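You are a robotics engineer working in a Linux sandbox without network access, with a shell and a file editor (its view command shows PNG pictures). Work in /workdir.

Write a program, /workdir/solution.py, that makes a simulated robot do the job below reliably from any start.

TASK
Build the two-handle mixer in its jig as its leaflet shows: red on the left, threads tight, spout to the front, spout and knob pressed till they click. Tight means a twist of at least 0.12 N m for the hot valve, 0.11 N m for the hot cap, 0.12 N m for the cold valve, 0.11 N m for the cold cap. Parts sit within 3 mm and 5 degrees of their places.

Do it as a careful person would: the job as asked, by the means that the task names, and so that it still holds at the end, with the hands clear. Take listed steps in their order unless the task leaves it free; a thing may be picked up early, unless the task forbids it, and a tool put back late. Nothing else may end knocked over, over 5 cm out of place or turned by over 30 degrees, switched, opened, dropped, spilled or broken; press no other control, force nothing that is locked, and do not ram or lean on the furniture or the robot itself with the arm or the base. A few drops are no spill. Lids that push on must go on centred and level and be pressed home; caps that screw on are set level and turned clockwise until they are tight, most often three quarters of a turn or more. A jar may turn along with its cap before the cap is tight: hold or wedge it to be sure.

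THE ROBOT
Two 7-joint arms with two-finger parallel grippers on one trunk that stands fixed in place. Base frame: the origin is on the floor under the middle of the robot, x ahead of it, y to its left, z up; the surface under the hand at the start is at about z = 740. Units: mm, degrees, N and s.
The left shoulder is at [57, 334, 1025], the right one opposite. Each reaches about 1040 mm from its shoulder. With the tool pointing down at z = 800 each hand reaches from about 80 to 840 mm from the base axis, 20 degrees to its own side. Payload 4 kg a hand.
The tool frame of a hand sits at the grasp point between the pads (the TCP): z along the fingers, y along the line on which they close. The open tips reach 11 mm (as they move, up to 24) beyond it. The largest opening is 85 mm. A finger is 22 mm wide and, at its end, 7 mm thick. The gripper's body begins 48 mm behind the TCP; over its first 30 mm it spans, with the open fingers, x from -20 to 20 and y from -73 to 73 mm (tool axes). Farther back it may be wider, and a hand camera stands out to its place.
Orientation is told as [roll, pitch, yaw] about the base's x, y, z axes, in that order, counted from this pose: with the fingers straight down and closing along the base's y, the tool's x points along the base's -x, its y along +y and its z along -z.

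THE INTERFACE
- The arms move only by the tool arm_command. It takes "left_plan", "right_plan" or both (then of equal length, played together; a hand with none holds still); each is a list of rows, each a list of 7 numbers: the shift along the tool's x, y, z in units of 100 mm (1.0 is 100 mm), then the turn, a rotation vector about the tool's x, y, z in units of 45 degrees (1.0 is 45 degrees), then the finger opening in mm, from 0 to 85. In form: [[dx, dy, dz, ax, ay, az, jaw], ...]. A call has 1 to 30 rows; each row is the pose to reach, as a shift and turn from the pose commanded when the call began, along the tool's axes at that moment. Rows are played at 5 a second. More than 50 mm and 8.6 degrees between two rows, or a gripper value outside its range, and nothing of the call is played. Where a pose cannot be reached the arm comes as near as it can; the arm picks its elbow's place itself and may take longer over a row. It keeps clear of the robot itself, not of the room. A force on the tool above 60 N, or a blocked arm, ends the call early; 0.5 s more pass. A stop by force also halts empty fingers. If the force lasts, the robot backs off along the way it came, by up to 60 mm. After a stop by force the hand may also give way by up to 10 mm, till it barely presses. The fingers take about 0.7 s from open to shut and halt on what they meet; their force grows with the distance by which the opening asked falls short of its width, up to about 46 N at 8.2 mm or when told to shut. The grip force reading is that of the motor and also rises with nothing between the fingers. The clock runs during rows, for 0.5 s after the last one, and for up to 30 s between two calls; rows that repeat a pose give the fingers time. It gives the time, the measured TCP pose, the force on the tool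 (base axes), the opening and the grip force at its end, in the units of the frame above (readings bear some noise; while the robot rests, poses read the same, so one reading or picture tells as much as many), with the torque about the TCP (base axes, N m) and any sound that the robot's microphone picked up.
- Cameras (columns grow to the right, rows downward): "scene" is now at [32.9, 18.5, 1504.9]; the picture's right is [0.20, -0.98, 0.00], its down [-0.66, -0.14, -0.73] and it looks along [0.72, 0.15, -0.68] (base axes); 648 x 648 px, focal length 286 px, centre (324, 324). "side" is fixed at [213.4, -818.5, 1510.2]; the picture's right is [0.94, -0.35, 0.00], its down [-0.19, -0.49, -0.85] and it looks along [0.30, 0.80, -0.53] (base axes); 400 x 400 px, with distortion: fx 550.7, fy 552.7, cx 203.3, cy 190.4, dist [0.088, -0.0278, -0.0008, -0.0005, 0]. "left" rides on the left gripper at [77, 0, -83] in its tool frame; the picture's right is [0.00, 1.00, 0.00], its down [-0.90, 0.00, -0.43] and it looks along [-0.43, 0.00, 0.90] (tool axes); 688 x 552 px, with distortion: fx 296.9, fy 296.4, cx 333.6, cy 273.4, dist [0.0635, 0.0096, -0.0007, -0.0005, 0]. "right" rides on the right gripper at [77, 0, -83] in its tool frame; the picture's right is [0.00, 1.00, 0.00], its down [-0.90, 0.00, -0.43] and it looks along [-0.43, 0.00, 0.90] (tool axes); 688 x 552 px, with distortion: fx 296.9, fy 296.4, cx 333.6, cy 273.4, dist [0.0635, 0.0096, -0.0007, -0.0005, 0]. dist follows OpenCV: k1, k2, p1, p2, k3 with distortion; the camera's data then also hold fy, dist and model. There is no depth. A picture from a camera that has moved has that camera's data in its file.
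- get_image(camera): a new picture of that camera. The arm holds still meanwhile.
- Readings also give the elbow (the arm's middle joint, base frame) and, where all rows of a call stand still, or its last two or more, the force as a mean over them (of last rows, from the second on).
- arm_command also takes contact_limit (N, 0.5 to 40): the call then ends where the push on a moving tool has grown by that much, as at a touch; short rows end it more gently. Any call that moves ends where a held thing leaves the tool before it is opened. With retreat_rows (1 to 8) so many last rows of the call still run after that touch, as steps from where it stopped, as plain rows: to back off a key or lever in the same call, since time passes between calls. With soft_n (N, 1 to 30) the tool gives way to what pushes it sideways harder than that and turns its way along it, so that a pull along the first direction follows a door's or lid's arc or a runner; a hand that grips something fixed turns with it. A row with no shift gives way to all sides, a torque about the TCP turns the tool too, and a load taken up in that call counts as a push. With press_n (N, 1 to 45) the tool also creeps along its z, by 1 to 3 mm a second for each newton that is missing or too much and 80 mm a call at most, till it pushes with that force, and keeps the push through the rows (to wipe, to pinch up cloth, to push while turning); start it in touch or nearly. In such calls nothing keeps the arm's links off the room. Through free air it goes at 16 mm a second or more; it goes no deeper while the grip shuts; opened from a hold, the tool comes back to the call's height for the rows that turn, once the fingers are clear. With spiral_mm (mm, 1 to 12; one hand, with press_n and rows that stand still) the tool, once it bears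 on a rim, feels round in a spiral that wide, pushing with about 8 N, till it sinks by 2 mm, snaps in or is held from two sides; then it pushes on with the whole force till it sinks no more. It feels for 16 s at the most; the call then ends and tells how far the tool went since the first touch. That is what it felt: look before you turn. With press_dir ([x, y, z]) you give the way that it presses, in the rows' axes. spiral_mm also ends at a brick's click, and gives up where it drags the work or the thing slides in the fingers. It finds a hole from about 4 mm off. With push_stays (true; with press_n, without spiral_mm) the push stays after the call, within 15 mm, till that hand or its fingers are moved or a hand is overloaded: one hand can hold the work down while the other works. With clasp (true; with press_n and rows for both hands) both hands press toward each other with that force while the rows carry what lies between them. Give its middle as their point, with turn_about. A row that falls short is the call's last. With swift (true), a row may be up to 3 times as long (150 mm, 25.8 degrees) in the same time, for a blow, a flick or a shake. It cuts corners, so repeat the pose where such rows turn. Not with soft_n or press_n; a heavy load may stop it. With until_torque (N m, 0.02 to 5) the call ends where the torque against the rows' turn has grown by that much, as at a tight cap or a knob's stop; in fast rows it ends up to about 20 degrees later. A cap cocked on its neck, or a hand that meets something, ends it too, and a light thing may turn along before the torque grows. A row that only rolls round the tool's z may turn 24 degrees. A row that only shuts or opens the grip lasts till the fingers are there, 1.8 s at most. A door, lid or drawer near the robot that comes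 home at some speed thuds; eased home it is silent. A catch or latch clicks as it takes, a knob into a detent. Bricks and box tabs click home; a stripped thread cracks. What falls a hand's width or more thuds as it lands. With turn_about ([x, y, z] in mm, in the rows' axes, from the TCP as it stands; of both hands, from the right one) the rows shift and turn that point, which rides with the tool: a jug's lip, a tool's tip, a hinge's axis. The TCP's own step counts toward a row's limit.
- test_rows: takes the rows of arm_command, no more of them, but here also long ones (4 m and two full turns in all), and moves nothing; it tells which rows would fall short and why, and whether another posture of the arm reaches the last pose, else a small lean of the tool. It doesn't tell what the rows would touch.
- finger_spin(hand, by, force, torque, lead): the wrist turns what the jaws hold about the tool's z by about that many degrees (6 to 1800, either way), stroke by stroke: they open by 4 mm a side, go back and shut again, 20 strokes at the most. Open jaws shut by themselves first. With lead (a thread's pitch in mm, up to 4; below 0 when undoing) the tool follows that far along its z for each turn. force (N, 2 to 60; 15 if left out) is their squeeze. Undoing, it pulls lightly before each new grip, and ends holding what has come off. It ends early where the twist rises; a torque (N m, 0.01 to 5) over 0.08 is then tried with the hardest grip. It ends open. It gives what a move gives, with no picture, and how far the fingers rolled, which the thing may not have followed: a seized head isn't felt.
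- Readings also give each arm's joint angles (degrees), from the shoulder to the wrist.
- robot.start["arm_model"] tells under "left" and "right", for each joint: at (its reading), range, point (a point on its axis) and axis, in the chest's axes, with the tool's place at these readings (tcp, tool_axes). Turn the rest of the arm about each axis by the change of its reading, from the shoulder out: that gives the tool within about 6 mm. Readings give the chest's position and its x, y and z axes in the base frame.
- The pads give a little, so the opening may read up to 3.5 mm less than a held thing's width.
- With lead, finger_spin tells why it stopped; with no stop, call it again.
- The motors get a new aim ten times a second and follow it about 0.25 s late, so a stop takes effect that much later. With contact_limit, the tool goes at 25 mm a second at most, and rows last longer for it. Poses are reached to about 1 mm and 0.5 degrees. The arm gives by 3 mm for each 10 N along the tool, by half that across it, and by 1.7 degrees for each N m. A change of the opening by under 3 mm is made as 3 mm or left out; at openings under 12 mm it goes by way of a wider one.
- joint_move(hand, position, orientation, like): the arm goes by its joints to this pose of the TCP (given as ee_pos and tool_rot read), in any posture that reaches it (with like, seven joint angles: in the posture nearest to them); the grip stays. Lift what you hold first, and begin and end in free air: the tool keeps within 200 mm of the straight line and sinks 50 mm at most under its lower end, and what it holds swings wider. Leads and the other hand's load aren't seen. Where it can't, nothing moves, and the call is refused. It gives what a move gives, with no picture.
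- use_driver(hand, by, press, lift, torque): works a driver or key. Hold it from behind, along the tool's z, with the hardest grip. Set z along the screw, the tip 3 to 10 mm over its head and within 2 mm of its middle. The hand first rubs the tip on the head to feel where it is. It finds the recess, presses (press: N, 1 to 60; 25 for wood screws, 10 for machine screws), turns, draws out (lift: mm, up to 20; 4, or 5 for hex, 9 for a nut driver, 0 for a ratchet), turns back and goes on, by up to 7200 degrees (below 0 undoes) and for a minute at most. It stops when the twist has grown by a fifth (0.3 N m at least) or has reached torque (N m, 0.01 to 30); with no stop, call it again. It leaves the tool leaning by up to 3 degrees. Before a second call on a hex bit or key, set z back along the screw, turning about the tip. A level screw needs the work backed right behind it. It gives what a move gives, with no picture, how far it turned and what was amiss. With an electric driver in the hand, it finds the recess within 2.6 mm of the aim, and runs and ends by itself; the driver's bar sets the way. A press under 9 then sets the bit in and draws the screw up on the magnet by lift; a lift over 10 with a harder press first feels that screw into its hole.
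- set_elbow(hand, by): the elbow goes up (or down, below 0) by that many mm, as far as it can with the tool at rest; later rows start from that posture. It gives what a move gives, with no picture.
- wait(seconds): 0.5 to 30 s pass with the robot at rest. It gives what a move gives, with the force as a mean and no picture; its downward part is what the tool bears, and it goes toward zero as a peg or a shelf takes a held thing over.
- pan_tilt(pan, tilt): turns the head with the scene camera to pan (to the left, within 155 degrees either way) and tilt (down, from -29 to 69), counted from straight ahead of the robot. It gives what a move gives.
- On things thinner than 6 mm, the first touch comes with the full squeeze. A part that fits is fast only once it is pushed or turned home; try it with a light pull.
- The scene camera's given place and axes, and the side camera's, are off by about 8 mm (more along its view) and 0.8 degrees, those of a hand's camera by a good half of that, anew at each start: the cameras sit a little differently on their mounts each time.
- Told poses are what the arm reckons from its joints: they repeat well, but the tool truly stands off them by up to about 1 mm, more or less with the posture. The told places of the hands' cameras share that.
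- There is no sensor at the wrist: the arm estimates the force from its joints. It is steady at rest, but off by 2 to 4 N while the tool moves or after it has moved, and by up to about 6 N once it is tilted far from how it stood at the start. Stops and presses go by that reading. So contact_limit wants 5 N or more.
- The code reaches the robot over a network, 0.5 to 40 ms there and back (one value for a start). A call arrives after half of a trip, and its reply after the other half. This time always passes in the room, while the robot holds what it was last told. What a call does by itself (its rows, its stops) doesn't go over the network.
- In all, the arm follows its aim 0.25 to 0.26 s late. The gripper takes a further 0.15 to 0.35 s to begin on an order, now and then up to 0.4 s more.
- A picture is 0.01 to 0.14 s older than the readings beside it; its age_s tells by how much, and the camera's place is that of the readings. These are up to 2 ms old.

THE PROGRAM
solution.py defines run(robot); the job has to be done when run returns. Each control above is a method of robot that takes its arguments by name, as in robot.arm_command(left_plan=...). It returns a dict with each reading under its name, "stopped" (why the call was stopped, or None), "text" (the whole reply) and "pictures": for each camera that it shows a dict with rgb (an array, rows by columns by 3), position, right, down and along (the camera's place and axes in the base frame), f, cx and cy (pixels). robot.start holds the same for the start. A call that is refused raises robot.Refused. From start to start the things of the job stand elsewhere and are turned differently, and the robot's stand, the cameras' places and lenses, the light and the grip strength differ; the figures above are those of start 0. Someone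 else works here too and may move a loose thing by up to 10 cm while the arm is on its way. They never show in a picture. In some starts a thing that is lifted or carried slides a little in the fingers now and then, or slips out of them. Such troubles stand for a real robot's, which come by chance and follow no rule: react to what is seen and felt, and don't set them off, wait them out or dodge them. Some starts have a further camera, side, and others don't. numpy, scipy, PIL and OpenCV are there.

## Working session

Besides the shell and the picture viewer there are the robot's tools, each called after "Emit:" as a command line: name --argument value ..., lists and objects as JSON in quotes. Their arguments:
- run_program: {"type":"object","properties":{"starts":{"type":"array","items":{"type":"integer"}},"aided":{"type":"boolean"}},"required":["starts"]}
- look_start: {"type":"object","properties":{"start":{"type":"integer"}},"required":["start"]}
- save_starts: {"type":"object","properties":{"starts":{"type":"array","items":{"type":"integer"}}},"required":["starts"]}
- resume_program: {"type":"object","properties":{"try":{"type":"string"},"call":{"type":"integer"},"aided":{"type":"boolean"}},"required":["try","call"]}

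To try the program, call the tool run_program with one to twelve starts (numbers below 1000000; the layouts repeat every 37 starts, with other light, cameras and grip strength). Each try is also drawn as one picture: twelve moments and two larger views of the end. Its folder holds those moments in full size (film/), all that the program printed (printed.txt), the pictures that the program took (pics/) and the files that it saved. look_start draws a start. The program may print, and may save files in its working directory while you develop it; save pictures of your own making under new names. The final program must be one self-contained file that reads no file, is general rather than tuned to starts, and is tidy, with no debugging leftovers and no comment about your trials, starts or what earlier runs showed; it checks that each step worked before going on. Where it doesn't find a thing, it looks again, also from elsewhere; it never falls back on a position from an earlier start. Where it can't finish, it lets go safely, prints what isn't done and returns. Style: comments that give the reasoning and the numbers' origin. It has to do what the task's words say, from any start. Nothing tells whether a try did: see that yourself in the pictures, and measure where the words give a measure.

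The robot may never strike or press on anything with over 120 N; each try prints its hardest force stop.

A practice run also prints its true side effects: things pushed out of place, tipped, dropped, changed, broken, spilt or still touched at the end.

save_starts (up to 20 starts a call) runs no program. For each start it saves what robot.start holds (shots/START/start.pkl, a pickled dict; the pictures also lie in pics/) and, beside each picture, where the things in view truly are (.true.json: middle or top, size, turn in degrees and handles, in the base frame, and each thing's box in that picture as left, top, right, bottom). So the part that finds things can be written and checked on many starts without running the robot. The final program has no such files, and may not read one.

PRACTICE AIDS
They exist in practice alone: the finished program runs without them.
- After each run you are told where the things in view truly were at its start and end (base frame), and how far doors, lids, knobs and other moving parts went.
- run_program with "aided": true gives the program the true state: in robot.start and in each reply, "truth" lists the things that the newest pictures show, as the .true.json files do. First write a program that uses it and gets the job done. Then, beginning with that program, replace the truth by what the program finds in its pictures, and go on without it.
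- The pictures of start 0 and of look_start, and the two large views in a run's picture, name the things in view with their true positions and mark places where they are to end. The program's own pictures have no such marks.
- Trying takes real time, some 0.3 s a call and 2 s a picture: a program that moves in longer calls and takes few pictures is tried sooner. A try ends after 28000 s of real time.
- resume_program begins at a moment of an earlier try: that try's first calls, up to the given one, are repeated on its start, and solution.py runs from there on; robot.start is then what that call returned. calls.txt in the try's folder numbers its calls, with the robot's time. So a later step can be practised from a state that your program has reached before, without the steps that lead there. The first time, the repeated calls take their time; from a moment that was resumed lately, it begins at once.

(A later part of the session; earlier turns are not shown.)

```bash
cd /workdir && sed -n 950,1460p final.py
```

```text
    @property
    def downward(self):
        return (self.aim[:3, :3].T @ -Z).tolist()

    def press(self, force, point):
        """Push straight down with this force for a moment. The rows keep the fingertips over the
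        point while the arm bends, so that they don't drag the part sideways."""
        tips = apply(self.pose, tip_reach(self.gap) * Z)
        back = (point - tips - (force - self.push) * self.bending) * [1, 1, 0]
        rows = [shifted(*back * (1 - 0.7 ** k) / (1 - 0.7 ** 6)) @ self.aim for k in range(1, 7)]
        return self.play(rows, press_n=force, press_dir=self.downward)

    def spiral(self):
        self.play([self.aim] * 6, press_n=12, press_dir=self.downward, spiral_mm=4)

    def ease(self, at_rest):
        """Take the push off, lest the arm spring forward when the fingers open. at_rest: the
        push that was read in free air."""
        for _ in range(3):
            if self.push - at_rest > 4:
                self.move(shifted(*(self.push - at_rest) * self.bending) @ self.aim, 5)
                self.aim = self.pose


# ------------------------------------------------------------------------------------------
# What stands where, and how near the hand may come to it.
# ------------------------------------------------------------------------------------------
AMPLE = 15.0  # a clearance beyond this is no better
HIGHEST_WAY = 1030.0  # keeps the wrist under the shelf, which hangs at z = 1390
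SAG = 20.0  # how far a part may slide down in the fingers and still be held: the pads' width


def find_board(view):
    """The work frame from the head's picture, to about 15 mm, or None. The board is the one
    large thing on the table that is bluer than the grey room (blue to red: 1.45 times)."""
    cell = 5.0
    ratio = (view.rgb[..., 2] + 3.0) / (view.rgb[..., 0] + 3.0)
    blue = np.pad((ratio > 1.25 * np.median(ratio))[1:-1, 1:-1], 1)  # nothing beyond the border
    grid = np.stack(np.meshgrid(np.arange(200, 1150, cell), np.arange(-800, 800, cell), [0.0],
                                indexing="ij"), -1)[:, :, 0]
    size = ((BOARD_HIGH - BOARD_LOW) / cell).astype(int)
    best, work = 0.7, None  # the parts on it hide up to a fifth of it
    for yaw in range(-30, 31):
        plane = shifted(z=TABLE_TOP + BOARD_THICKNESS) @ turned(Z, yaw)
        votes = view.sample(blue, view.project(apply(plane, grid))).astype(float)
        share = ndimage.gaussian_filter(ndimage.uniform_filter(votes, size, mode="constant"), 2)
        if share.max() > best:
            middle = grid[np.unravel_index(share.argmax(), share.shape)]
            best, work = share.max(), plane @ shifted(*middle[:2] - (BOARD_LOW + BOARD_HIGH) / 2)
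    return work


class Scene:
    def __init__(self, work, mounted=()):
        self.work = work
        self.adrift = False  # whether the board has been found gone from there
        self.loose = []  # in the base frame
        # Till the tall spout is found, it is taken to point every way from its stand.
        self.keep_out = [Thing("spout", work @ shifted(*SPOUT_STAND) @ turned(Z, turn))
                         for turn in range(0, 360, 45)]
        # In the work frame, so that they go along if the board slides:
        self.board = Thing("board", np.eye(4), BOARD)
        self.fixtures = {name: Thing(name, np.eye(4), shape) for name, shape in FIXTURES.items()}
        self.mounted = dict(mounted)
        # What has failed in the present step: parts that a closer look didn't bear out, and poses
        # of the hand.
        self.mirages, self.tried = [], []

    def placed(self, *things):
        return [thing.at(self.work @ thing.pose) for thing in things]

    @property
    def fixed(self):
        return self.placed(*self.fixtures.values(), *self.mounted.values())

    def things(self, but=None):
        return [thing for thing in self.fixed + self.loose if not but or thing.tag is not but.tag]

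    def obstacles(self, but=None):
        if any(thing.kind == "spout" for thing in self.loose):
            self.keep_out = []
        clouds = [thing.cloud for thing in self.things(but) + self.keep_out]
        return np.vstack(clouds + [apply(self.work, LEAFLET)])

    def staleness(self, tool):
        """A cost on poses like those that have failed, so that a new attempt differs."""
        return sum(1.5 * np.exp(-(np.abs((tool - old) @ [*CAMERA_IN_TOOL, 1]).max() / 30) ** 2)
                   for old in self.tried)

    def floor(self, points, margin=0.0):
        """The height of the board or of the table under the points."""
        xy = apply(inv(self.work), points)[..., :2]
        on_board = ((xy > BOARD_LOW - margin) & (xy < BOARD_HIGH + margin)).all(-1)
        return self.work[2, 3] - BOARD_THICKNESS * ~on_board


CORNERS = np.array(list(itertools.product((0, 1), repeat=3)))


def box_corners(boxes):
    return boxes[:, CORNERS, (0, 1, 2)].reshape(-1, 3)


def hand_clearance(tool, boxes, points):
    """The least distance from the hand to the points, up to AMPLE."""
    local = tool[:3, :3].T @ points.T - (tool[:3, 3] @ tool[:3, :3])[:, None]
    local[1] = np.abs(local[1])
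    least = AMPLE
    for low, high in boxes:
        near = local[:, (local[2] > low[2] - least) & (local[2] < high[2] + least)
                     & (local[0] > low[0] - least) & (local[0] < high[0] + least)]
        outside = np.maximum(low[:, None] - near, near - high[:, None]).clip(0)
        least = np.sqrt((outside * outside).sum(0).min(initial=least ** 2))
    return least


def floor_clearance(scene, tool, boxes):
    corners = apply(tool, box_corners(both_halves(boxes)))
    return (corners[:, 2] - scene.floor(corners, margin=8)).min()


def room_gauge(scene, opening, load):
    """A function that tells how much room the hand and its load have at a pose. The floor counts
    half, to pass over small parts that have been moved. load: in the tool's frame."""
    points = scene.obstacles()
    boxes, nearest = hand_boxes(opening), cKDTree(points)

    def room(tool):
        least = min(hand_clearance(tool, boxes, points), floor_clearance(scene, tool, boxes) / 2)
        if load:
            cloud = apply(tool, load.cloud)
            least = min(least, (cloud[:, 2].min() - scene.work[2, 3]) / 2,
                        nearest.query(cloud, distance_upper_bound=AMPLE)[0].min())
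        return least

    return room


def route(arm, scene, goal, load, margin):
    """Stops on the lowest way up, across and down to the goal that has this much room, or None.
    A load goes higher than it has to, lest it sag and catch on something."""
    # Fingers may take the whole way to open or shut, and their tips reach farther when shut.
    openings = [arm.gap] if load or abs(arm.jaw - arm.gap) < 3 else [arm.gap, arm.jaw]
    start, rooms = arm.aim, [room_gauge(scene, opening, load) for opening in openings]
    ends = np.array([apply(end, [CAMERA_IN_TOOL, Z]) for end in (start, goal)])
    at_ends = np.array([(room(start), room(goal)) for room in rooms])

    def clear(tool):
        """Near its ends, the way needs only about as much room as they have themselves."""
        away = np.abs(apply(tool, [CAMERA_IN_TOOL, Z]) - ends).max((1, 2))
        needs = np.minimum((at_ends - 3 + away / 10).min(1), margin)
        return all(room(tool) > need for room, need in zip(rooms, needs))

    def passable(*legs):
        return all(clear(arm.within_reach(pose)) for leg in legs for pose in arm.way(*leg, 12))

    def out_from(end):
        """The end itself, or a pose farther back if the hand is under something there."""
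        outs = (backed_off(end, back) for back in (0, 40, 80))
        return next((out for out in outs if passable((out, raised(out, 100)), (end, out))), end)

    def across(height, extra):
        up, over = (arm.within_reach(raised(end, max(height - end[2, 3], 0) + extra))
                    for end in (first, last))
        if passable((up, over), (first, up), (over, last)):
            return [start, first, up, over, last, goal]
        return None

    first, last = out_from(start), out_from(goal)
    lowest = HIGHEST_WAY if scene.adrift else min(first[2, 3], last[2, 3])
    for height in np.arange(min(lowest, HIGHEST_WAY - 1), HIGHEST_WAY, 15):
        stops = across(height, 0)
        if stops:
            return (load and across(height, min(SAG, HIGHEST_WAY - height))) or stops
    return None


def travel(arm, scene, goal, load=None):
    """Go to the goal, 12 mm clear of everything or, where it is narrow, 4 mm."""
    stops = route(arm, scene, goal, load, 12) or route(arm, scene, goal, load, 4)
    if not stops:
        raise Trouble(f"no clear way for the {arm.name} hand")
    arm.sweep([pose for a, b in itertools.pairwise(stops) if np.abs(a - b).max() > 1e-6
               for pose in arm.way(a, b, 30 if load else ROW_SHIFT)])


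def viewpoints(arms, scene, point, distance, count, subject=None):
    """Up to count poses of one arm that aim at the point from well different directions.
    The camera sees the tool's axis from 50 mm beyond the TCP on, between the open fingers."""
    points, boxes = scene.obstacles(), hand_boxes(OPEN)
    screens = scene.things(subject) if subject else []
    options = []
    for arm in arms:
        back = unit((arm.shoulder - point) * [1, 1, 0])
        for lean, around in [(0, 0), (15, 0)] + list(itertools.product((25, 40), (-50, 0, 50))):
            tip = lean * np.cross(Z, apply(turned(Z, around), back))
            for roll in range(-135, 136, 45):
                aimed = tool_pose(point, heading(-back) + roll, tip)
                for farther in (0, 40, 80, 120) if subject else (0,):
                    tool = backed_off(aimed, distance + farther)
                    cost = arm.effort(tool) + lean / 40 + np.linalg.norm(point - arm.shoulder) / 100
                    if (cost < np.inf and hand_clearance(tool, boxes, points) >= AMPLE
                            and floor_clearance(scene, tool, boxes) > AMPLE):
                        eye = apply(tool, CAMERA_IN_TOOL)
                        cost += farther / 50 + scene.staleness(tool)
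                        if subject:
                            cost += 8 * screened(subject.sample, eye, screens).mean()
                        options.append((cost, arm, tool, unit(eye - point)))
                        break
    chosen = []
    while options and len(chosen) < count:
        chosen.append(min(options, key=lambda option: option[0] + sum(
            3 * np.exp(-(angle(option[3], other[3]) / 30) ** 2) for other in chosen)))
        options = [option for option in options
                   if option[1] is chosen[0][1] and option is not chosen[-1]]
    return [(arm, tool) for _, arm, tool, _ in chosen]


def calibrate(arm, scene, views):
    """Fit the camera's place on the hand, and the board's place on the table, to the fixtures
    in the views. Returns the share of their outline that fits in the end."""
    work = scene.work
    board = apply(work, np.mgrid[-80:160:10, -300:300:10, :1].reshape(3, -1).T)
    arm.board_colour = np.median(np.vstack(
        [view.sample(view.rgb, view.project(board[view.shows(board)])) for view in views]), 0)
    spread = np.array([3, 3, 6, 0.5, 0.5, 0.5, 20, 20, 2])

    def frame(x):
        return work @ shifted(*x[6:8]) @ turned(Z, x[8])

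    def mount(x):
        return shifted(*x[:3]) @ turned(x[3:6])

    def to_camera(x, view):
        return inv(view.told @ mount(x)) @ frame(x)

    def update(x):
        arm.mount, scene.work = mount(x), frame(x)
        return scene.work

    def misses(x):
        return np.r_[x / spread, np.ravel([view.pixels(apply(to_camera(x, view), point)) - seen
                                           for view, point, seen in sightings]) / 2]

    # The small round fixtures, each sought by itself, bring the fit near; all edges finish it.
    x = np.zeros(len(spread))
    for reach in (40, 14):
        sightings = []
        for view, mark in itertools.product(views, scene.fixed[:6]):
            if view.shows(mark.centre, 20):
                (score,), (pose,) = slide(mark.shape, mark.pose[None], [view], reach)
                if score > 0.2:
                    sightings.append((view, mark.shape.centre, view.project(mark.at(pose).centre)))
        x = least_squares(misses, x, loss="soft_l1", x_scale=spread).x
        update(x)
    solve(scene.fixtures.values(), views, to_camera, x, spread, (4, 3, 3, 2, 1.5, 1.5), update,
          scene.fixed + scene.keep_out)
    arm.mount_doubt = 2.0
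    found, total = support(scene.placed(*scene.fixtures.values()), views, scene.fixed)
    return found / max(total, 1.0)


def track(scene, views, load=()):
    """Refit the work frame: the board is loose, and the arm's reckoning errs with its posture."""
    work = scene.work
    centred = [thing for thing in scene.mounted.values() if thing.kind.endswith(("valve", "cap"))]

    def frame(x):
        return work @ shifted(*x[:2]) @ turned(Z, x[2])

    others = scene.things() + list(load)
    x = solve([*scene.fixtures.values(), *centred], views,
              lambda x, view: inv(view.camera) @ frame(x), np.zeros(3), (1, 1, 0.05),
              (5, 3, 2, 1.5), frame, others)
    scene.work = frame(x)
    # Half of the outline or more has an edge under it, and about a tenth by chance.
    found, total = support(scene.placed(*scene.fixtures.values()), views, others)
    if total > 300 and found < 0.2 * total:
        scene.adrift = True
        raise Trouble("the board has slid")


# ------------------------------------------------------------------------------------------
# Finding the parts.
# ------------------------------------------------------------------------------------------
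CELL = 20.0
# The turn about its axis after which a part looks the same; the round ones aren't listed.
PERIOD = {"hot valve": 60, "cold valve": 60, "handle": 90, "spout": 360}
# How each part can lie on a level top, as turns from upright. Ring and handles are the
# same both ways up.
UPRIGHT, ON_SIDE, UPSIDE_DOWN = np.eye(4), turned(Y, 90), turned(Y, 180)
LIES = {
    "hot valve": [UPRIGHT, ON_SIDE],
    "cold valve": [UPRIGHT, ON_SIDE],
    "shroud": [UPRIGHT, turned(Y, 95), UPSIDE_DOWN],
    "handle": [UPRIGHT, ON_SIDE @ turned(Z, 45)],
    "hot cap": [UPRIGHT, ON_SIDE, UPSIDE_DOWN],
    "cold cap": [UPRIGHT, ON_SIDE, UPSIDE_DOWN],
    "lying rod": [turned(Y, 88)],
    "knob": [UPRIGHT, ON_SIDE, UPSIDE_DOWN],
    "ring": [UPRIGHT, ON_SIDE],
    "stem": [turned(Y, 80), turned(Y, 93), turned(Y, 103)],
}
# Where a part stands if it is in its holder; the spout's weight tips it by the holder's play.
STANDS = {"hot valve": (0, HOT_HOLDER), "cold valve": (0, COLD_HOLDER), "rod": (0, ROD_STAND),
          "spout": (3, SPOUT_STAND)}
# A ring that falls on a cap slides down to the handle's arms.
PERCHES = {"ring": [shifted(0, y, 111.5) for y in (PORT_Y, -PORT_Y)]}
LIKELY = 0.25  # a part scores 0.35 to 0.8 at its true pose, and under 0.25 on clutter


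def spins(kind, period):
    """Turns about z so close together that no point of the part moves by more than 6 mm."""
    count = int(period / min(20, np.degrees(6 / SHAPES[kind].radius))) + 1
    return np.array([turned(Z, period * k / count) for k in range(count)])


@cache
def attitudes(kind, tip=(0, 0, 0)):
    """The part in all its lies and headings and then tipped by a rotation vector, with its
    centre over the origin and its lowest point at z = 0."""
    shape = SHAPES[kind]
    periods = [PERIOD.get(kind, 0) if abs(lie[2, 2]) > 0.9 else 360 for lie in LIES[kind]]
    poses = np.array([turned(tip) @ spin @ lie @ shifted(*-shape.centre)
                      for lie, period in zip(LIES[kind], periods) for spin in spins(kind, period)])
    poses[:, 2, 3] = -(poses[:, 2, :3] @ shape.cloud.T).min(1)
    return poses


def on_body(x, y):
    return (abs(x) < 25) & (abs(y) < 85)


def lying_at(kind, x, y, reach):
    """A guess of the ways in which the part may rest at this place of the work frame: on the
    board, the body or the table, or leaning on the board's edge or a peg. A fallen spout's bend
    may lean on anything, but its stem lies about level, so that is what is sought."""
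    kind = {"spout": "stem", "rod": "lying rod"}.get(kind, kind)
    inside = np.r_[(x, y) - BOARD_LOW, BOARD_HIGH - (x, y)]
    outward = np.array([-X, -Y, X, Y])[inside.argmin()]
    options = [(PLATE_TOP * on_body(x, y), (0, 0, 0))] * bool(inside.min() > -CELL)
    options += [(-BOARD_THICKNESS, (0, 0, 0))] * bool(inside.min() < CELL)
    if abs(inside.min()) < SHAPES[kind].radius + CELL / 2 and kind != "stem":
        options += [(-BOARD_THICKNESS, tuple(tip * np.cross(Z, outward))) for tip in (12, 24, 36)]
    if kind == "handle" and np.hypot(x - PEG_X, abs(y) - PEG_Y) < 2 * CELL:
        options += [(0, tuple(28 * towards(side))) for side in range(0, 360, 45)]
    poses = np.concatenate([shifted(x, y, z) @ attitudes(kind, tip) for z, tip in options])
    return kind, poses, reach


def views_of(points, views, known, count):
    """The views that show most of the points, from near by and from different sides."""
    middle, costs = points.mean(0), {}
    for view in views:
        if view.shows(points).mean() > 0.5:
            lost = view.hidden(points, known).mean()
            if lost < 0.5:
                costs[view] = np.linalg.norm(view.camera[:3, 3] - middle) + 600 * lost
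    rays, chosen = {view: view.camera[:3, 3] - middle for view in costs}, []
    while costs and len(chosen) < count:
        chosen.append(min(costs, key=lambda view: costs[view] + sum(
            150 * np.exp(-(angle(rays[view], rays[other]) / 20) ** 2) for other in chosen)))
        del costs[chosen[-1]]
    return chosen


def busy_cells(scene, views, known):
    """A grid over the table, in the work frame, and where something unknown may lie: where most
    views show it, and on the body, whose own edges would hide it."""
    grid = np.moveaxis(np.mgrid[-400:201:CELL, -600:601:CELL, 5:6], 0, -1)[:, :, 0]
    points = apply(scene.work, grid.reshape(-1, 3))
    strange = np.full((len(views), len(points)), np.inf)
    for row, view in zip(strange, views):
        seen = (~view.hidden(points, known)
                & (np.linalg.norm(points - view.camera[:3, 3], axis=1) < 480))
        row[seen] = view.strangeness(known + scene.placed(scene.board), points[seen])
    count = np.isfinite(strange).sum(0)
    most = np.sort(strange, 0)[count // 3, np.arange(len(points))]  # a third may be in shadow
    busy = ((count > 1) & (most > 0.4)).reshape(grid.shape[:2])
    return grid, busy | on_body(grid[..., 0], grid[..., 1])


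def plausibility(thing, scene):
    """Parts neither float nor sink into the table, and more often stand upright than not."""
    cloud = thing.cloud
    floor = scene.floor(cloud, margin=-2)
    gap = (cloud[:, 2] - floor).min()
    if gap > 3:
        gap = min(gap, cKDTree(scene.obstacles(thing)).query(cloud)[0].min() - 1.5)
    return np.exp(-(gap / 6) ** 2) * (1.1 if tilt(thing.pose) < 50 else 1.0)


def distinctness(thing, scene, views):
    """The edges of board, table and leaflet match any straight outline, and they match it just
    as well farther along. Returns the share of the agreement that belongs to this one place."""
    others, steps = scene.things(), 1.4 * thing.shape.radius * scene.work[:3, :2].T
    beside = max(np.mean([agreement(thing.at(shifted(*way * step) @ thing.pose), views, others)
                          for way in (1, -1)]) for step in steps)
    return 1 - beside / max(agreement(thing, views, others), beside, 0.01)


def spout_on(stem, views, known):
    """The spout that goes with a stem, of which only the brass spigot is sure."""
    swings = [turned_about(15 * Z, (a, b, 0)) for a in range(-16, 17, 4) for b in range(-16, 17, 4)]
    poses = (stem.pose @ np.array(swings)[:, None] @ spins("spout", 360)).reshape(-1, 4, 4)
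    scores, poses = slide(SHAPES["spout"], poses, views, 2)
    return best_fit(Thing("spout", None), poses[np.argsort(-scores)[:20]], views, known,
                    spread=(3, 3, 3, 8, 8, 8))


def candidates(kind, guesses, views, scene):
    """The part fitted to the few places where it matches best, with its score there. A guess is
    the name of a shape, its poses round one place of the work frame, and how far to slide them."""
    known, rough = scene.things(), []

    def rating(thing, near):
        return (likeness(thing, near, known) * plausibility(thing, scene)
                * distinctness(thing, scene, near))

    for name, poses, reach in guesses:
        shape, poses = SHAPES[name], scene.work @ poses
        near = views_of(np.vstack([apply(pose, shape.sample[k::8]) for k, pose in enumerate(
            poses[np.linspace(0, len(poses) - 1, 8).astype(int)])]), views, known, 3)
        if len(near) > 1:
            scores, poses = slide(shape, poses, near, reach)
            rough += [(scores[k], Thing(kind, poses[k], shape), near)
                      for k in np.argsort(-scores)[:3]]
    tried, found = [], []
    for score, thing, near in sorted(rough, key=lambda entry: -entry[0]):
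        close = [other for other in tried if np.linalg.norm(other.centre - thing.centre) < 15]
        if score > 0.1 and len(tried) < (4 if kind == "spout" else 24) and len(close) < 3:
            tried.append(thing)
            near = views_of(thing.sample, views, known, 4) or near
            thing = refine(thing, near, known, (3, 3, 2, 8, 8, 8))
            if thing.shape is SHAPES["stem"]:
                thing = spout_on(thing, near, known)
            elif thing.shape is SHAPES["lying rod"]:  # only its ends tell where along it lies
                ways = (thing.pose, thing.pose @ turned_about(thing.shape.centre, X, 180))
                slid = [way @ shifted(z=along) for way in ways for along in range(-9, 10)]
                thing = best_fit(thing, slid, near, known, spread=(2,) * 6, reaches=(2, 1.5))
            found.append((rating(thing, near), thing, near))
    # A part that fits only so-so may be propped up on something.
    found.sort(key=lambda entry: -entry[0])
    for score, thing, near in found[:2]:
        for _ in range(2 * (0.1 < score < 0.45)):
            tipped = [raised(turned_about(thing.centre, towards(side), 14) @ thing.pose, 2)
                      for side in range(0, 360, 45)]
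            fit = best_fit(thing, tipped, near, known, spread=(3, 3, 3, 8, 8, 8))
            score, thing = max((score, thing), (rating(fit, near), fit), key=lambda pair: pair[0])
        found.append((score, thing, near))
    return [(score, thing) for score, thing, _ in found]


def overlap(a, b):
    """The share of the smaller thing that lies in or right at the other."""
    small, large = sorted((a, b), key=lambda thing: len(thing.shape.cloud))
    return (cKDTree(large.cloud).query(small.cloud, distance_upper_bound=3)[0] < 3).mean()


def search(kinds, scene, views):
    """Add to the scene what the views show of these parts."""
    missing = list(kinds)

    def doubt(thing):
        """The body's chrome suggests parts that aren't there, and they seldom stay on it."""
        return 1.5 * on_body(*apply(inv(scene.work), thing.centre)[:2]) + sum(
            other.kind == thing.kind and np.linalg.norm(other.centre - thing.centre) < 25
            for other in scene.mirages)

    def adopt(guesses, enough):
        found = [(score * 0.7 ** doubt(thing), thing) for kind in guesses
                 for score, thing in candidates(kind, guesses[kind], views, scene)]
        for score, thing in sorted(found, key=lambda pair: -pair[0]):
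            parts = scene.loose + scene.placed(*scene.mounted.values())
            if (score > enough and thing.kind in missing
                    and all(overlap(thing, other) < 0.2 for other in parts)):
                scene.loose.append(thing)
                missing.remove(thing.kind)

    def places(kind):
        near = ndimage.maximum_filter(busy, 1 + 2 * int(SHAPES[kind].radius / 2 / CELL))
        return ([lying_at(kind, x, y, CELL / 2) for x, y, _ in grid[near]]
                + [(kind, pose[None], 6) for pose in PERCHES.get(kind, [])])

    adopt({kind: [(kind, shifted(*place) @ turned(Z, start) @ spins(kind, 30) @ turned(Y, droop), 2)
                   for start in range(0, PERIOD.get(kind, 30), 30)]
           for kind, (droop, place) in STANDS.items() if kind in missing}, 0.75 * LIKELY)
    grid, busy = busy_cells(scene, views, scene.things())
    adopt({kind: places(kind) for kind in missing}, LIKELY)


def settled(part, scene):
    """A part that seems to lean by a few degrees, the error of its fit, stands flat: leaning on
    the board's edge or on a peg, it would lean by 12 or more. A rod lies on its foot and collar."""
    axis = part.pose[:3, 2] * np.sign(part.pose[2, 2])
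    if part.shape is SHAPES["lying rod"]:
        seen = apply(part.pose, [0 * Z, COLLAR * Z])
        drops = seen[:, 2] - scene.floor(seen) - (2.5, 5)
        foot, collar = seen - np.outer(drops * (drops < 8), Z)
        level = turned_about(foot, rotation_vector(swing(part.pose[:3, 2], collar - foot)))
        return part.at(level @ shifted(*foot - seen[0]) @ part.pose)
    if part.kind == "spout" or angle(axis, Z) > 7:
        return part
    if part.kind == "rod" and part.pose[2, 3] < scene.work[2, 3] + 6:  # in its stand
        part = part.at(raised(part.pose, scene.work[2, 3] - part.pose[2, 3]))
    surest = apply(part.pose, COLLAR * Z) if part.kind == "rod" else part.centre
    return part.at(turned_about(surest, rotation_vector(swing(axis, Z))) @ part.pose)


def relocate(part, scene, views):
    """The part as close views show it, if it is still about where it was; else None."""
```

```bash
cd /workdir && sed -n 1460,1990p final.py
```

```text
    """The part as close views show it, if it is still about where it was; else None."""
    x, y, _ = apply(inv(scene.work), part.centre)
    scene.loose.remove(part)
    guesses = [(part.kind, inv(scene.work) @ part.pose[None], 4), lying_at(part.kind, x, y, 6)]
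    score, found = max(candidates(part.kind, guesses, views, scene), key=lambda pair: pair[0],
                       default=(0, None))
    if score > 0.8 * LIKELY:
        scene.loose.append(settled(found, scene))
        return scene.loose[-1]
    scene.mirages.append(part)
    return None


# ------------------------------------------------------------------------------------------
# Choosing how to take a part. The pads always close across its axis; the hand may come in along
# that axis or at a slant to it. A slant brings far places within reach, and it stands a lying
# part up: the hand leans one way to take it and the other way to set it down.
# ------------------------------------------------------------------------------------------
class Grip(NamedTuple):
    narrow: float        # the part's width between the pads, from
    wide: float          # to
    low: float           # the stretch of its axis that the pads may cover, from
    high: float          # to
    slant: float = 180   # the most that the hand may slant from that axis
    play: float = 10     # how much wider the fingers open
    cost: float = 0
    centred: float = 20  # at a smaller slant the part is held in the middle of the pads' width


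VALVE_GRIP = Grip(22, 25.4, 14, 30, play=8)  # across the flats, or the corners if it lies
HANDLE_GRIP = Grip(30, 41, 4, 12, slant=15, play=7)  # between its arms
CAP_GRIP = Grip(24, 24, 2, 12)
GRIPS = {
    "hot valve": [VALVE_GRIP],
    "cold valve": [VALVE_GRIP],
    "shroud": [Grip(38.5, 41.5, 17, 31)],
    "handle": [HANDLE_GRIP],
    "hot cap": [CAP_GRIP],
    "cold cap": [CAP_GRIP],
    "rod": [Grip(10, 10, 80, 86, slant=75), Grip(5, 5, 55, 69, play=14, cost=0.5)],
    "knob": [Grip(15, 15, 3, 15)],
    "ring": [Grip(42, 42, 4, 14, play=8)],
    "spout": [Grip(18, 18, 60, 80, play=14), Grip(18, 18, 85, 105, play=14)],
}
SLANTS = [0, 5, -5, 15, -15, *range(10, 181, 10), *range(-170, 0, 10)]
APPROACH, LIFT = 40.0, 35.0  # LIFT frees a part from the deepest holder


@cache
def grasps(grip, slant):
    """Tool poses in a part's frame that close along its y axis, with their costs, best first.
    A grasp is good if the grip's stretch lies 4 mm or more inside the pads' edges."""
    line, tip = np.linspace(grip.low * Z, grip.high * Z, 9), tip_reach(grip.narrow)
    found = []
    for depth, aside in itertools.product(np.arange(1, 14, 1.5), (0, -3, 3, -6, 6, -8, 8)):
        tool = (shifted(*line[4]) @ turned(Y, slant) @ FINGERS_DOWN
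                @ shifted(aside, 0, depth - tip))
        x, _, z = apply(inv(tool), line).T
        hold = np.clip(np.minimum(PAD_HALF_WIDTH - abs(x), tip - z) / 4, 0, 1).mean()
        if hold > 0.35 and abs(slant) <= grip.slant and not (aside and abs(slant) < grip.centred):
            found.append((grip.cost + 3 * (1 - hold) + abs(aside) / 30, tool))
    return sorted(found, key=lambda pair: pair[0])


@cache
def gripping_hand(grip):
    """The open hand and the shut pads, whose tips reach farthest."""
    return np.vstack([hand_boxes(grip.wide + grip.play), hand_boxes(grip.narrow)[:1]])


def gripping_frames(part):
    """The part's frame, turned about its axis to each way in which the pads can close on it."""
    if part.kind == "handle":
        return spun(part.pose, range(45, 360, 90))
    if "valve" in part.kind and tilt(part.pose) < 45:
        return spun(part.pose, range(30, 360, 60))
    level = heading(part.pose[2, :3])  # at this turn the y axis is level
    return spun(part.pose, level + np.arange(0, 360, 10))


@cache
def pinches(kind):
    """Places where the pads could close on a part, usual or not: pairs of opposite points of its
    surface, as their middle, their direction and their distance."""
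    shape, found = SHAPES[kind], []
    total = np.cumsum(shape.areas)
    for k in np.searchsorted(total, np.linspace(0, total[-1], 122)[1:-1]):
        point, normal = shape.points[k], shape.normals[k]
        deep = (point - shape.points) @ normal
        aside = np.linalg.norm(shape.points - point + deep[:, None] * normal, axis=1)
        width = deep[(aside < 2.5) & (shape.normals @ normal < -0.9) & (deep < 45)].max(initial=0)
        if width > 4:
            found.append((point - width / 2 * normal, normal, round(width)))
    return found


def way_out(scene, part):
    """The shift that frees a part with the least rubbing: straight up, unless it has fallen under
    something."""
    if tilt(part.pose) < 30:
        return LIFT * Z
    nearest, cloud = cKDTree(scene.obstacles(part)), part.cloud
    ways = [Z] + [apply(turned(Z, side) @ turned(Y, slope), Z)
                  for slope in (40, 75) for side in range(0, 360, 30)]

    def rubbing(way):
        points = np.vstack([cloud + k * way for k in range(5, 61, 5)])
        return (nearest.query(points, distance_upper_bound=3)[0] < 3).sum() - 10 * way[2]

    return LIFT * min(ways, key=rubbing)


def strain(arm, tool, rise):
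    """How awkward the pose is, with the moves straight up and straight back from it."""
    lean = angle(tool[:3, 2], -Z)
    if lean > 92:
        return np.inf
    effort = max(map(arm.effort, (tool, raised(tool, rise), backed_off(tool, APPROACH))))
    return effort + (lean / 50) ** 2 + abs(tool[1, 3] - arm.shoulder[1]) / 1000


def crowding(scene, points, tool, grip, rise):
    """A cost that grows as the hand, open or shut, comes near the floor or the points, at this
    pose or on the way straight up from it."""
    boxes = gripping_hand(grip)
    floor, room = floor_clearance(scene, tool, boxes), AMPLE
    for height in np.arange(0, rise, 25):
        if floor > 0.8 and room > 1:
            room = min(room, hand_clearance(raised(tool, height), boxes, points))
    return 1 / floor + 4 / room + scene.staleness(tool) if floor > 0.8 and room > 1 else np.inf


def spares(part, tool, grip):
    """Whether the hand comes in and shuts without touching the part anywhere but in the grip."""
    cloud, wide_open = part.cloud, hand_boxes(grip.wide + grip.play)
    checks = [(0, hand_boxes(grip.wide + 2), 0.3), (0, wide_open, 1), (20, wide_open, 1),
              (0, wide_open[4:], 8), (APPROACH, wide_open[4:], 8)]
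    return all(hand_clearance(backed_off(tool, back), boxes, cloud) > least
               for back, boxes, least in checks)


class Berths:
    """Places where a part may be set down: frames with their z axis along the part's, each with
    a cost. rise is how far above them the way down begins. With front, it matters where the
    part's x axis ends up."""

    def __init__(self, frames, costs, rise, front=None):
        self.frames, self.rise, self.front = frames, rise, front
        self.costs = np.broadcast_to(costs, len(frames))

    def misfit(self, pose):
        return 0 if self.front is None else (angle(pose[:3, 0], self.front) / 40) ** 2

    def ranked(self, arm, grasp):
        """The reachable frames with their costs, cheapest first. The camera should look down on
        the work, since it guides the last millimetres."""
        found = []
        for frame, cost in zip(self.frames, self.costs):
            tool = frame @ grasp
            cost += strain(arm, tool, self.rise)
            if cost < np.inf:
                glance = angle(apply(tool, CAMERA_IN_TOOL) - tool[:3, 3], Z)
                found.append((cost + max(glance - 55, 0) / 30, frame))
        return sorted(found, key=lambda pair: pair[0])


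def usable(ranked, extra_cost, slack):
    """The ranked frames with their extra cost added, but for those that can't be near the best."""
    found, best = [], np.inf
    for cost, frame in ranked:
        if cost < best + slack:
            cost += extra_cost(frame)
            best = min(best, cost)
            found += [(cost, frame)] * bool(cost < np.inf)
    return found


class Plan(NamedTuple):
    cost: float
    arm: Arm
    grip: Grip
    grasp: np.ndarray  # the tool in either of the next two frames
    take: np.ndarray
    put: np.ndarray


def plan_move(arms, scene, part, berths):
    """The easiest way for one of the arms to bring the part to one of the berths, or None."""
    points = scene.obstacles(part)
    here = points[np.linalg.norm(points - part.centre, axis=1) < 300]
    there = points[cKDTree([frame[:3, 3] for frame in berths.frames]).query(points)[0] < 300]
    frames, options = gripping_frames(part), []
    for arm, grip, slant in itertools.product(arms, GRIPS[part.kind], SLANTS):
        for _, grasp in grasps(grip, slant)[:1]:
            takes = sorted(((strain(arm, frame @ grasp, LIFT)
                             + angle(frame[:3, :3] @ grasp[:3, 0], arm.pose[:3, 0]) / 400, frame)
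                            for frame in frames), key=lambda pair: pair[0])
            puts = takes[0][0] < np.inf and berths.ranked(arm, grasp)
            if puts:
                options.append((takes[0][0] + puts[0][0], arm, grip, slant, takes, puts))
    # Clearances take long to reckon, so the search ends with the first few good plans.
    plans, slack = [], 3 * (berths.front is not None)
    for bound, arm, grip, slant, takes, puts in sorted(options, key=lambda option: option[0]):
        found = []
        for grasp_cost, grasp in grasps(grip, slant):
            if len(found) == 3 or any(bound + grasp_cost + 0.5 > plan.cost for plan in plans):
                break

            def taking(frame):
                cost = crowding(scene, here, frame @ grasp, grip, LIFT)
                return cost if cost < np.inf and spares(part, frame @ grasp, grip) else np.inf

            good_takes = usable(takes, taking, slack)
            good_puts = good_takes and usable(
                puts, lambda frame: crowding(scene, there, frame @ grasp, grip, berths.rise), slack)
            pairs = [Plan(grasp_cost + take_cost + put_cost
                          + berths.misfit(put @ inv(take) @ part.pose), arm, grip, grasp, take, put)
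                     for take_cost, take in good_takes for put_cost, put in good_puts]
            found += sorted(pairs, key=lambda plan: plan.cost)[:1]
        plans += sorted(found, key=lambda plan: plan.cost)[:1]
        if len(plans) == 5:
            break
    return min(plans, key=lambda plan: plan.cost, default=None)


def plan_fetch(arms, scene, part, spots, skew):
    """The easiest way to bring a part out of an awkward place to one of the spots, just as it
    lies and by any pinch, or None. The pads may close askew by some degrees and swing it round."""
    points, cloud = scene.obstacles(part), part.cloud
    here = points[np.linalg.norm(points - part.centre, axis=1) < 350]
    options, middle = [], cloud.mean(0)
    for point, across, width in pinches(part.kind):
        point, across = apply(part.pose, point), part.pose[:3, :3] @ across
        slope = np.degrees(np.arcsin(np.clip(across[2], -1, 1)))
        slope *= abs(slope) > 15  # friction makes up for that much
        grip = Grip(width, width + 1 + abs(skew) // 3, -2, 2, centred=0)
        lacking = max(scene.floor(point) + 4.7 - point[2], 0)  # the very tips nip a thin part
        cost = abs(slope) / 40 + np.linalg.norm(point - middle) / 30 + lacking
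        for flip, slant in itertools.product((1, -1), (*range(-32, 33, 8), 45, -45, 60, -60)):
            frame = (shifted(*point + lacking * Z) @ turned(Z, heading(flip * across) - 90 + skew)
                     @ turned(X, flip * slope))
            tool = frame @ grasps(grip, slant)[0][1]
            options += [(cost + strain(arm, tool, LIFT), arm, grip, slant, frame) for arm in arms]
    axis = part.pose[:3, 2] * np.copysign(1, part.pose[2, 2])
    tip = min(angle(axis, Z), 40) * (part.kind == "handle")  # so that it falls flat
    lie = turned(unit(np.cross(axis, Z)), tip) @ shifted(*-part.centre)
    lie = raised(lie, -apply(lie, cloud)[:, 2].min())
    carries = [frame @ lie for spot in spots for frame in spun(shifted(*spot), range(0, 360, 30))]
    plans = []
    for cost, arm, grip, slant, frame in sorted(options, key=lambda option: option[0]):
        if cost == np.inf or len(plans) == 12:
            break
        clear = (pair for pair in grasps(grip, slant)
                 if floor_clearance(scene, frame @ pair[1], gripping_hand(grip)) > 0.8)
        for grasp_cost, grasp in itertools.islice(clear, 0, 7, 3):
            tool = frame @ grasp
            take_cost = cost + grasp_cost + crowding(scene, here, tool, grip, LIFT)
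            if take_cost < np.inf and spares(part, tool, grip):
                ranked = sorted(((strain(arm, carry @ tool, LIFT), carry) for carry in carries),
                                key=lambda pair: pair[0])
                puts = usable(
                    ranked, lambda carry: crowding(scene, points, carry @ tool, grip, LIFT), 0)
                plans += [Plan(take_cost + put_cost, arm, grip, grasp, frame, carry @ frame)
                          for put_cost, carry in puts[-1:]]
                break
    return min(plans, key=lambda plan: plan.cost, default=None)


# ------------------------------------------------------------------------------------------
# The leaflet's steps. Heights are those of a part's lower end above the board.
# ------------------------------------------------------------------------------------------
class Step(NamedTuple):
    name: str
    kind: str
    x: float
    y: float
    home: float          # its height in the end
    entry: float         # the top of what it goes into, onto or past
    proud: float = 0.0   # how far above home it comes to rest before it is screwed or pressed
    pitch: float = 0.0   # of its thread
    clicks: bool = False


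ROD_FOOT = 39.5
STEPS = [
    Step("hot valve", "hot valve", 0, PORT_Y, 58, PORT_TOP, 4.5, 1.5),
    Step("cold valve", "cold valve", 0, -PORT_Y, 58, PORT_TOP, 4.5, 1.5),
    Step("hot shroud", "shroud", 0, PORT_Y, PLATE_TOP, 125),
    Step("cold shroud", "shroud", 0, -PORT_Y, PLATE_TOP, 125),
    Step("hot handle", "handle", 0, PORT_Y, 96, 125),
    Step("cold handle", "handle", 0, -PORT_Y, 96, 125),
    Step("hot cap", "hot cap", 0, PORT_Y, 116, 125, 3.1, 1.0),
    Step("cold cap", "cold cap", 0, -PORT_Y, 116, 125, 3.1, 1.0),
    Step("rod", "rod", GUIDE_X, 0, ROD_FOOT, GUIDE_TOP),
    Step("knob", "knob", GUIDE_X, 0, 126, 134.5, 1.5, clicks=True),
    Step("ring", "ring", 0, 0, PLATE_TOP, 112),
    Step("spout", "spout", 0, 0, 59.5, HUB_TOP, 1.5, clicks=True),
]
ROD = next(step for step in STEPS if step.kind == "rod")
HOVER = 10.0  # above the entry
# The rod has play in its guide: it stands upright, or leans about this point by up to 2.5 degrees.
ROD_PIVOT, ROD_LEAN = np.array([GUIDE_X, 0, 51]), 2.5
SPOUT_TOP_GRIP = Grip(18, 18, 101, 125, slant=30, play=16)  # the pads reach into the bend


def seat_berths(step, scene):
    """The seat, in all the turns that the hand may have there. The handles' arms end square to
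    the body. Ring and rod may slide down the last bit, as the fingers have little room there."""
    seat = scene.work @ shifted(step.x, step.y, step.home + step.proud)
    first, stride = {"handle": (45, 90), "ring": (0, 5)}.get(step.kind, (0, 10))
    turns = range(first, 360, stride)
    drops = {"ring": (0, 6, 12, 18), "rod": (0, 5, 10)}.get(step.kind, (0,))
    return Berths([frame for drop in drops for frame in spun(raised(seat, drop), turns)],
                  np.repeat(drops, len(turns)) / 10, step.entry + HOVER - step.home - step.proud,
                  -scene.work[:3, 0] if step.kind == "spout" else None)


def free_spots(scene, part):
    """The handiest point on the board with room for the part and the fingers, and another."""
    grid = np.mgrid[-80:121:20, -300:301:20, :1].reshape(3, -1).T
    edge = np.minimum(grid[:, :2] - BOARD_LOW, BOARD_HIGH - grid[:, :2]).min(1)
    spots = apply(scene.work, grid)
    room = np.minimum(cKDTree(scene.obstacles(part)[:, :2]).query(spots[:, :2])[0], edge + 15)
    cost = (np.maximum(part.shape.radius + 35 - room, 0) * 20 + 2 * grid[:, 0]
            + np.abs(spots[:, 1]))
    spots = spots[np.argsort(cost)]
    return spots[0], next(spot for spot in spots if np.linalg.norm(spot - spots[0]) > 120)


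def rest_berths(scene, part):
    """Ways to set the part down at a free spot: upright if it stands so, else on its side."""
    middle = shifted(z=-part.shape.centre[2])
    radius = part.shape.high[1]
    lies = [(shifted(z=radius) @ ON_SIDE @ turned(Z, turn) @ middle, 2) for turn in (0, 180)]
    if part.kind in ("shroud", "handle", "hot cap", "cold cap", "knob", "ring"):
        lies = lies * (part.kind != "handle") + [(UPRIGHT, 0)]
    options = [(shifted(*spot) @ turned(Z, turn) @ lie, cost + extra) for lie, cost in lies
               for extra, spot in enumerate(free_spots(scene, part)) for turn in range(0, 360, 30)]
    return Berths(*zip(*options), LIFT)


def plan_step(arms, scene, part, step, takers):
    """A plan by which one of the takers brings the part to its seat, and True; or else to where
    it can be taken better, and False. The plan is None if they can't get at the part."""
    seat = seat_berths(step, scene)
    plan = plan_move(takers, scene, part, seat)
    if plan:
        return plan, True
    rest = rest_berths(scene, part)
    for _ in range(0 if step.kind == "spout" else 5):  # the spout doesn't lie as it is put
        plan = plan_move(takers, scene, part, rest)
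        if not plan:
            break
        if plan_move(arms, scene, part.at(plan.put @ inv(plan.take) @ part.pose), seat):
            return plan, False
        rest.costs = rest.costs + [3 * (angle(frame[:3, 2], plan.put[:3, 2]) < 40)
                                   for frame in rest.frames]
    fetches = (plan_fetch(takers, scene, part, free_spots(scene, part), skew)
               for skew in (0, 25, -25, 45, -45))
    return next(filter(None, fetches), None), False


def plan_turning(arms, scene, part, grip, start_turns, multiple, most):
    """The arm, its grasp in the part's frame and the longest clockwise stroke that it can make,
    as a multiple of so many degrees. The stroke may begin at any of the start turns."""
    points = scene.obstacles(part)
    points = points[np.linalg.norm(points - part.centre, axis=1) < 250]
    part_points = points[np.linalg.norm(points - part.centre, axis=1) < 40]
    options = []
    for slant in (0, 5, -5, 10, -10, 15, -15, 20, -20, 30, -30):
        roomy = [(cost + crowding(scene, part_points, part.pose @ grasp, grip, 1), grasp)
                 for cost, grasp in grasps(grip, slant)]
        grasp_cost, grasp = min(roomy, key=lambda pair: pair[0])
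        tools = np.array(spun(part.pose, range(0, 360, 10))) @ grasp
        free = np.array([crowding(scene, points, tool, grip, 1) < np.inf for tool in tools])
        for arm in arms:
            efforts = np.array([max(arm.effort(tool), arm.effort(backed_off(tool, APPROACH)))
                                for tool in tools])
            for start in start_turns:
                order = (start // 10 - np.arange(most // 10 + 1)) % 36
                count = np.cumprod((free & (efforts < 1.1))[order]).sum()
                stroke = 10 * (count - 1) // multiple * multiple
                if stroke >= 30:
                    options.append((grasp_cost + efforts[order[:count]].mean() + abs(slant) / 20
                                    + 1.5 * most / stroke, arm, turned(Z, start) @ grasp, stroke))
    if not options:
        raise Trouble(f"the hands can't get at the {part.kind}")
    return min(options, key=lambda option: option[0])[1:]


def plan_knob_touch(arms, scene, knob, top, level):
    """The arm, and its pose with the shut fingers on the knob's top. If they have to lie level,
    that is with their ends or, where the arm is too short for that, with their side."""
    points, boxes, tools = scene.obstacles(knob), hand_boxes(0), []
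    for side in range(0, 360, 15):
        axis = np.cross(towards(side), Z)
        tools += [backed_off(tool_pose(top, side), tip_reach(0)),
                  tool_pose(top, side, 90 * axis) @ shifted(PAD_HALF_WIDTH, 0, 8 - tip_reach(0))]
        for lean, roll in itertools.product(() if level else (20, 35, 50, 65), range(0, 360, 90)):
            tool = tool_pose(top, side + roll, lean * axis)
            corners = apply(tool, box_corners(both_halves(boxes[:1])))
            lowest = corners[corners[:, 2] < corners[:, 2].min() + 0.1].mean(0)
            tools.append(shifted(*top - lowest) @ tool)
    options = []
    for arm, tool in itertools.product(arms, tools):
        cost = strain(arm, tool, LIFT)
        if cost < np.inf:
            room = min(hand_clearance(raised(tool, up), boxes, points) for up in (0, LIFT))
            options += [(cost + 4 / room, arm, tool)] if room > 1 else []
    if not options:
        raise Trouble("the hands can't get at the knob")
    return min(options, key=lambda option: option[0])[1:]


def plan_spout_press(arms, scene, spout, poses):
    """The arm and its grasp on the top of the riser, good for the spout at both poses."""
    points, grip, options = scene.obstacles(spout), SPOUT_TOP_GRIP, []
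    for slant, flip in itertools.product(range(-20, 21, 5), (0, 180)):
        flipped = ((cost, turned(Z, flip) @ grasp) for cost, grasp in grasps(grip, slant))
        good = (pair for pair in flipped if spares(spout.at(np.eye(4)), pair[1], grip))
        for (cost, grasp), arm in itertools.product(itertools.islice(good, 1), arms):
            cost += sum(strain(arm, tool, 1) + crowding(scene, points, tool, grip, 1)
                        for tool in np.array(poses) @ grasp)
            options.append((cost + abs(slant) / 10, arm, grasp))
    cost, arm, grasp = min(options, key=lambda option: option[0])
    if cost == np.inf:
        raise Trouble("the hands can't get at the spout")
    return arm, grasp


# ------------------------------------------------------------------------------------------
# The job.
# ------------------------------------------------------------------------------------------
ATTEMPTS = 12
# Where the hands look for parts, in the work frame: the first five cover the board.
LOOKOUTS = [(-90, 250), (90, 250), (-110, 0), (-90, -250), (90, -250),
            (55, 45), (55, -45), (150, 0), (-260, 150), (-260, -150),
            (-100, 450), (-100, -450), (100, 450), (100, -450)]
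TWIST = 0.35  # N m: the torque reading wanders by up to 0.3 while the wrist turns


class Job:
    def __init__(self, robot):
        self.readings = dict(robot.start)
        self.arms = [Arm(robot, self.readings, name) for name in ("left", "right")]
        self.scene = None
        self.busy = None      # the arm that isn't parked
        self.load = None      # what it holds, in the tool's frame
        self.origin = None    # the tool's pose and the grip with which that was taken
        self.last_seen = {}   # where each kind of part went missing
        self.trying = []      # the poses at which the present attempt has looked, taken and put
        self.turned = {}      # how far each threaded part has been turned
        self.fast = set()     # the parts that are tight or have clicked
        self.done = []

    @property
    def held(self):
        """What the hand holds, in the base frame, as a list of one or none."""
        return [self.load.at(self.busy.pose @ self.load.pose)] if self.load else []

    # Getting about.
    def go(self, arm, tool):
        if self.busy is not arm or (arm.contorted and not self.load):
            self.park()
        self.busy = arm
        travel(arm, self.scene, tool, self.load)

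    def park(self):
        """The arm's posture depends on the way it came: its elbow drifts outward over time, and a
        hand that has leant far may come back with its wrist bent the wrong way round."""
        arm = self.busy
        if not arm:
            return
        try:
            travel(arm, self.scene, arm.parking)
        except Trouble:  # a move by the joints may sink 50 mm, so it begins over everything
            high = raised(arm.aim, HIGHEST_WAY - arm.aim[2, 3])
            arm.play(arm.way(arm.aim, arm.within_reach(high)))
        arm.unwind()
        self.busy = None

    def look_at(self, point, distance, count, arms=None, subject=None):
        views = []
        stops = viewpoints(arms or self.arms, self.scene, point, distance, count, subject)
        for arm, tool in sorted(stops, key=lambda stop: stop[0].roll(stop[1])):
            if self.busy is not arm:
                self.park()
            arm.jaw = OPEN
            self.go(arm, tool)
            self.trying.append(tool)
            views.append(arm.look())
        return views

    def look_closely(self, thing, arm=None):
        """Two views from near by, taken with this arm if it can."""
        where = thing.centre, 45 + thing.shape.radius, 2
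        return (arm and self.look_at(*where, [arm], thing)) or self.look_at(*where, None, thing)

    # Finding things.
    def survey(self):
        """Find the board with the head, then calibrate each hand's camera on it and look for
        the parts."""
        self.park()
        for arm in self.arms:
            arm.move(arm.parking)
            arm.unwind()
        for pan, nod in ((0, 42), (20, 36), (-20, 36), (0, 55)):
            self.arms[0].call("pan_tilt", pan=pan, tilt=nod)
            picture = self.arms[0].call("get_image", camera="scene")["pictures"]["scene"]
            work = find_board(View(picture))
            if work is None:
                continue
            self.scene = scene = Scene(work, self.scene.mounted if self.scene else ())
            views = []
            for arm in self.arms:
                own = self.look_at(apply(scene.work, PORT_TOP * Z), 130, 5, [arm])
                for x, y in LOOKOUTS[:5]:
                    if (y + 1) * arm.side > 0:
                        own += self.look_at(apply(scene.work, (x, y, 0)), 200, 2, [arm])
                fit = calibrate(arm, scene, own)
                if fit < 0.4:  # a true fit gives 0.55 or more
                    scene.adrift = True
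                    break
                views += own
            else:
                search(self.missing(), scene, views)
                return
            self.park()
        raise Trouble("the board wasn't found")

    def missing(self):
```

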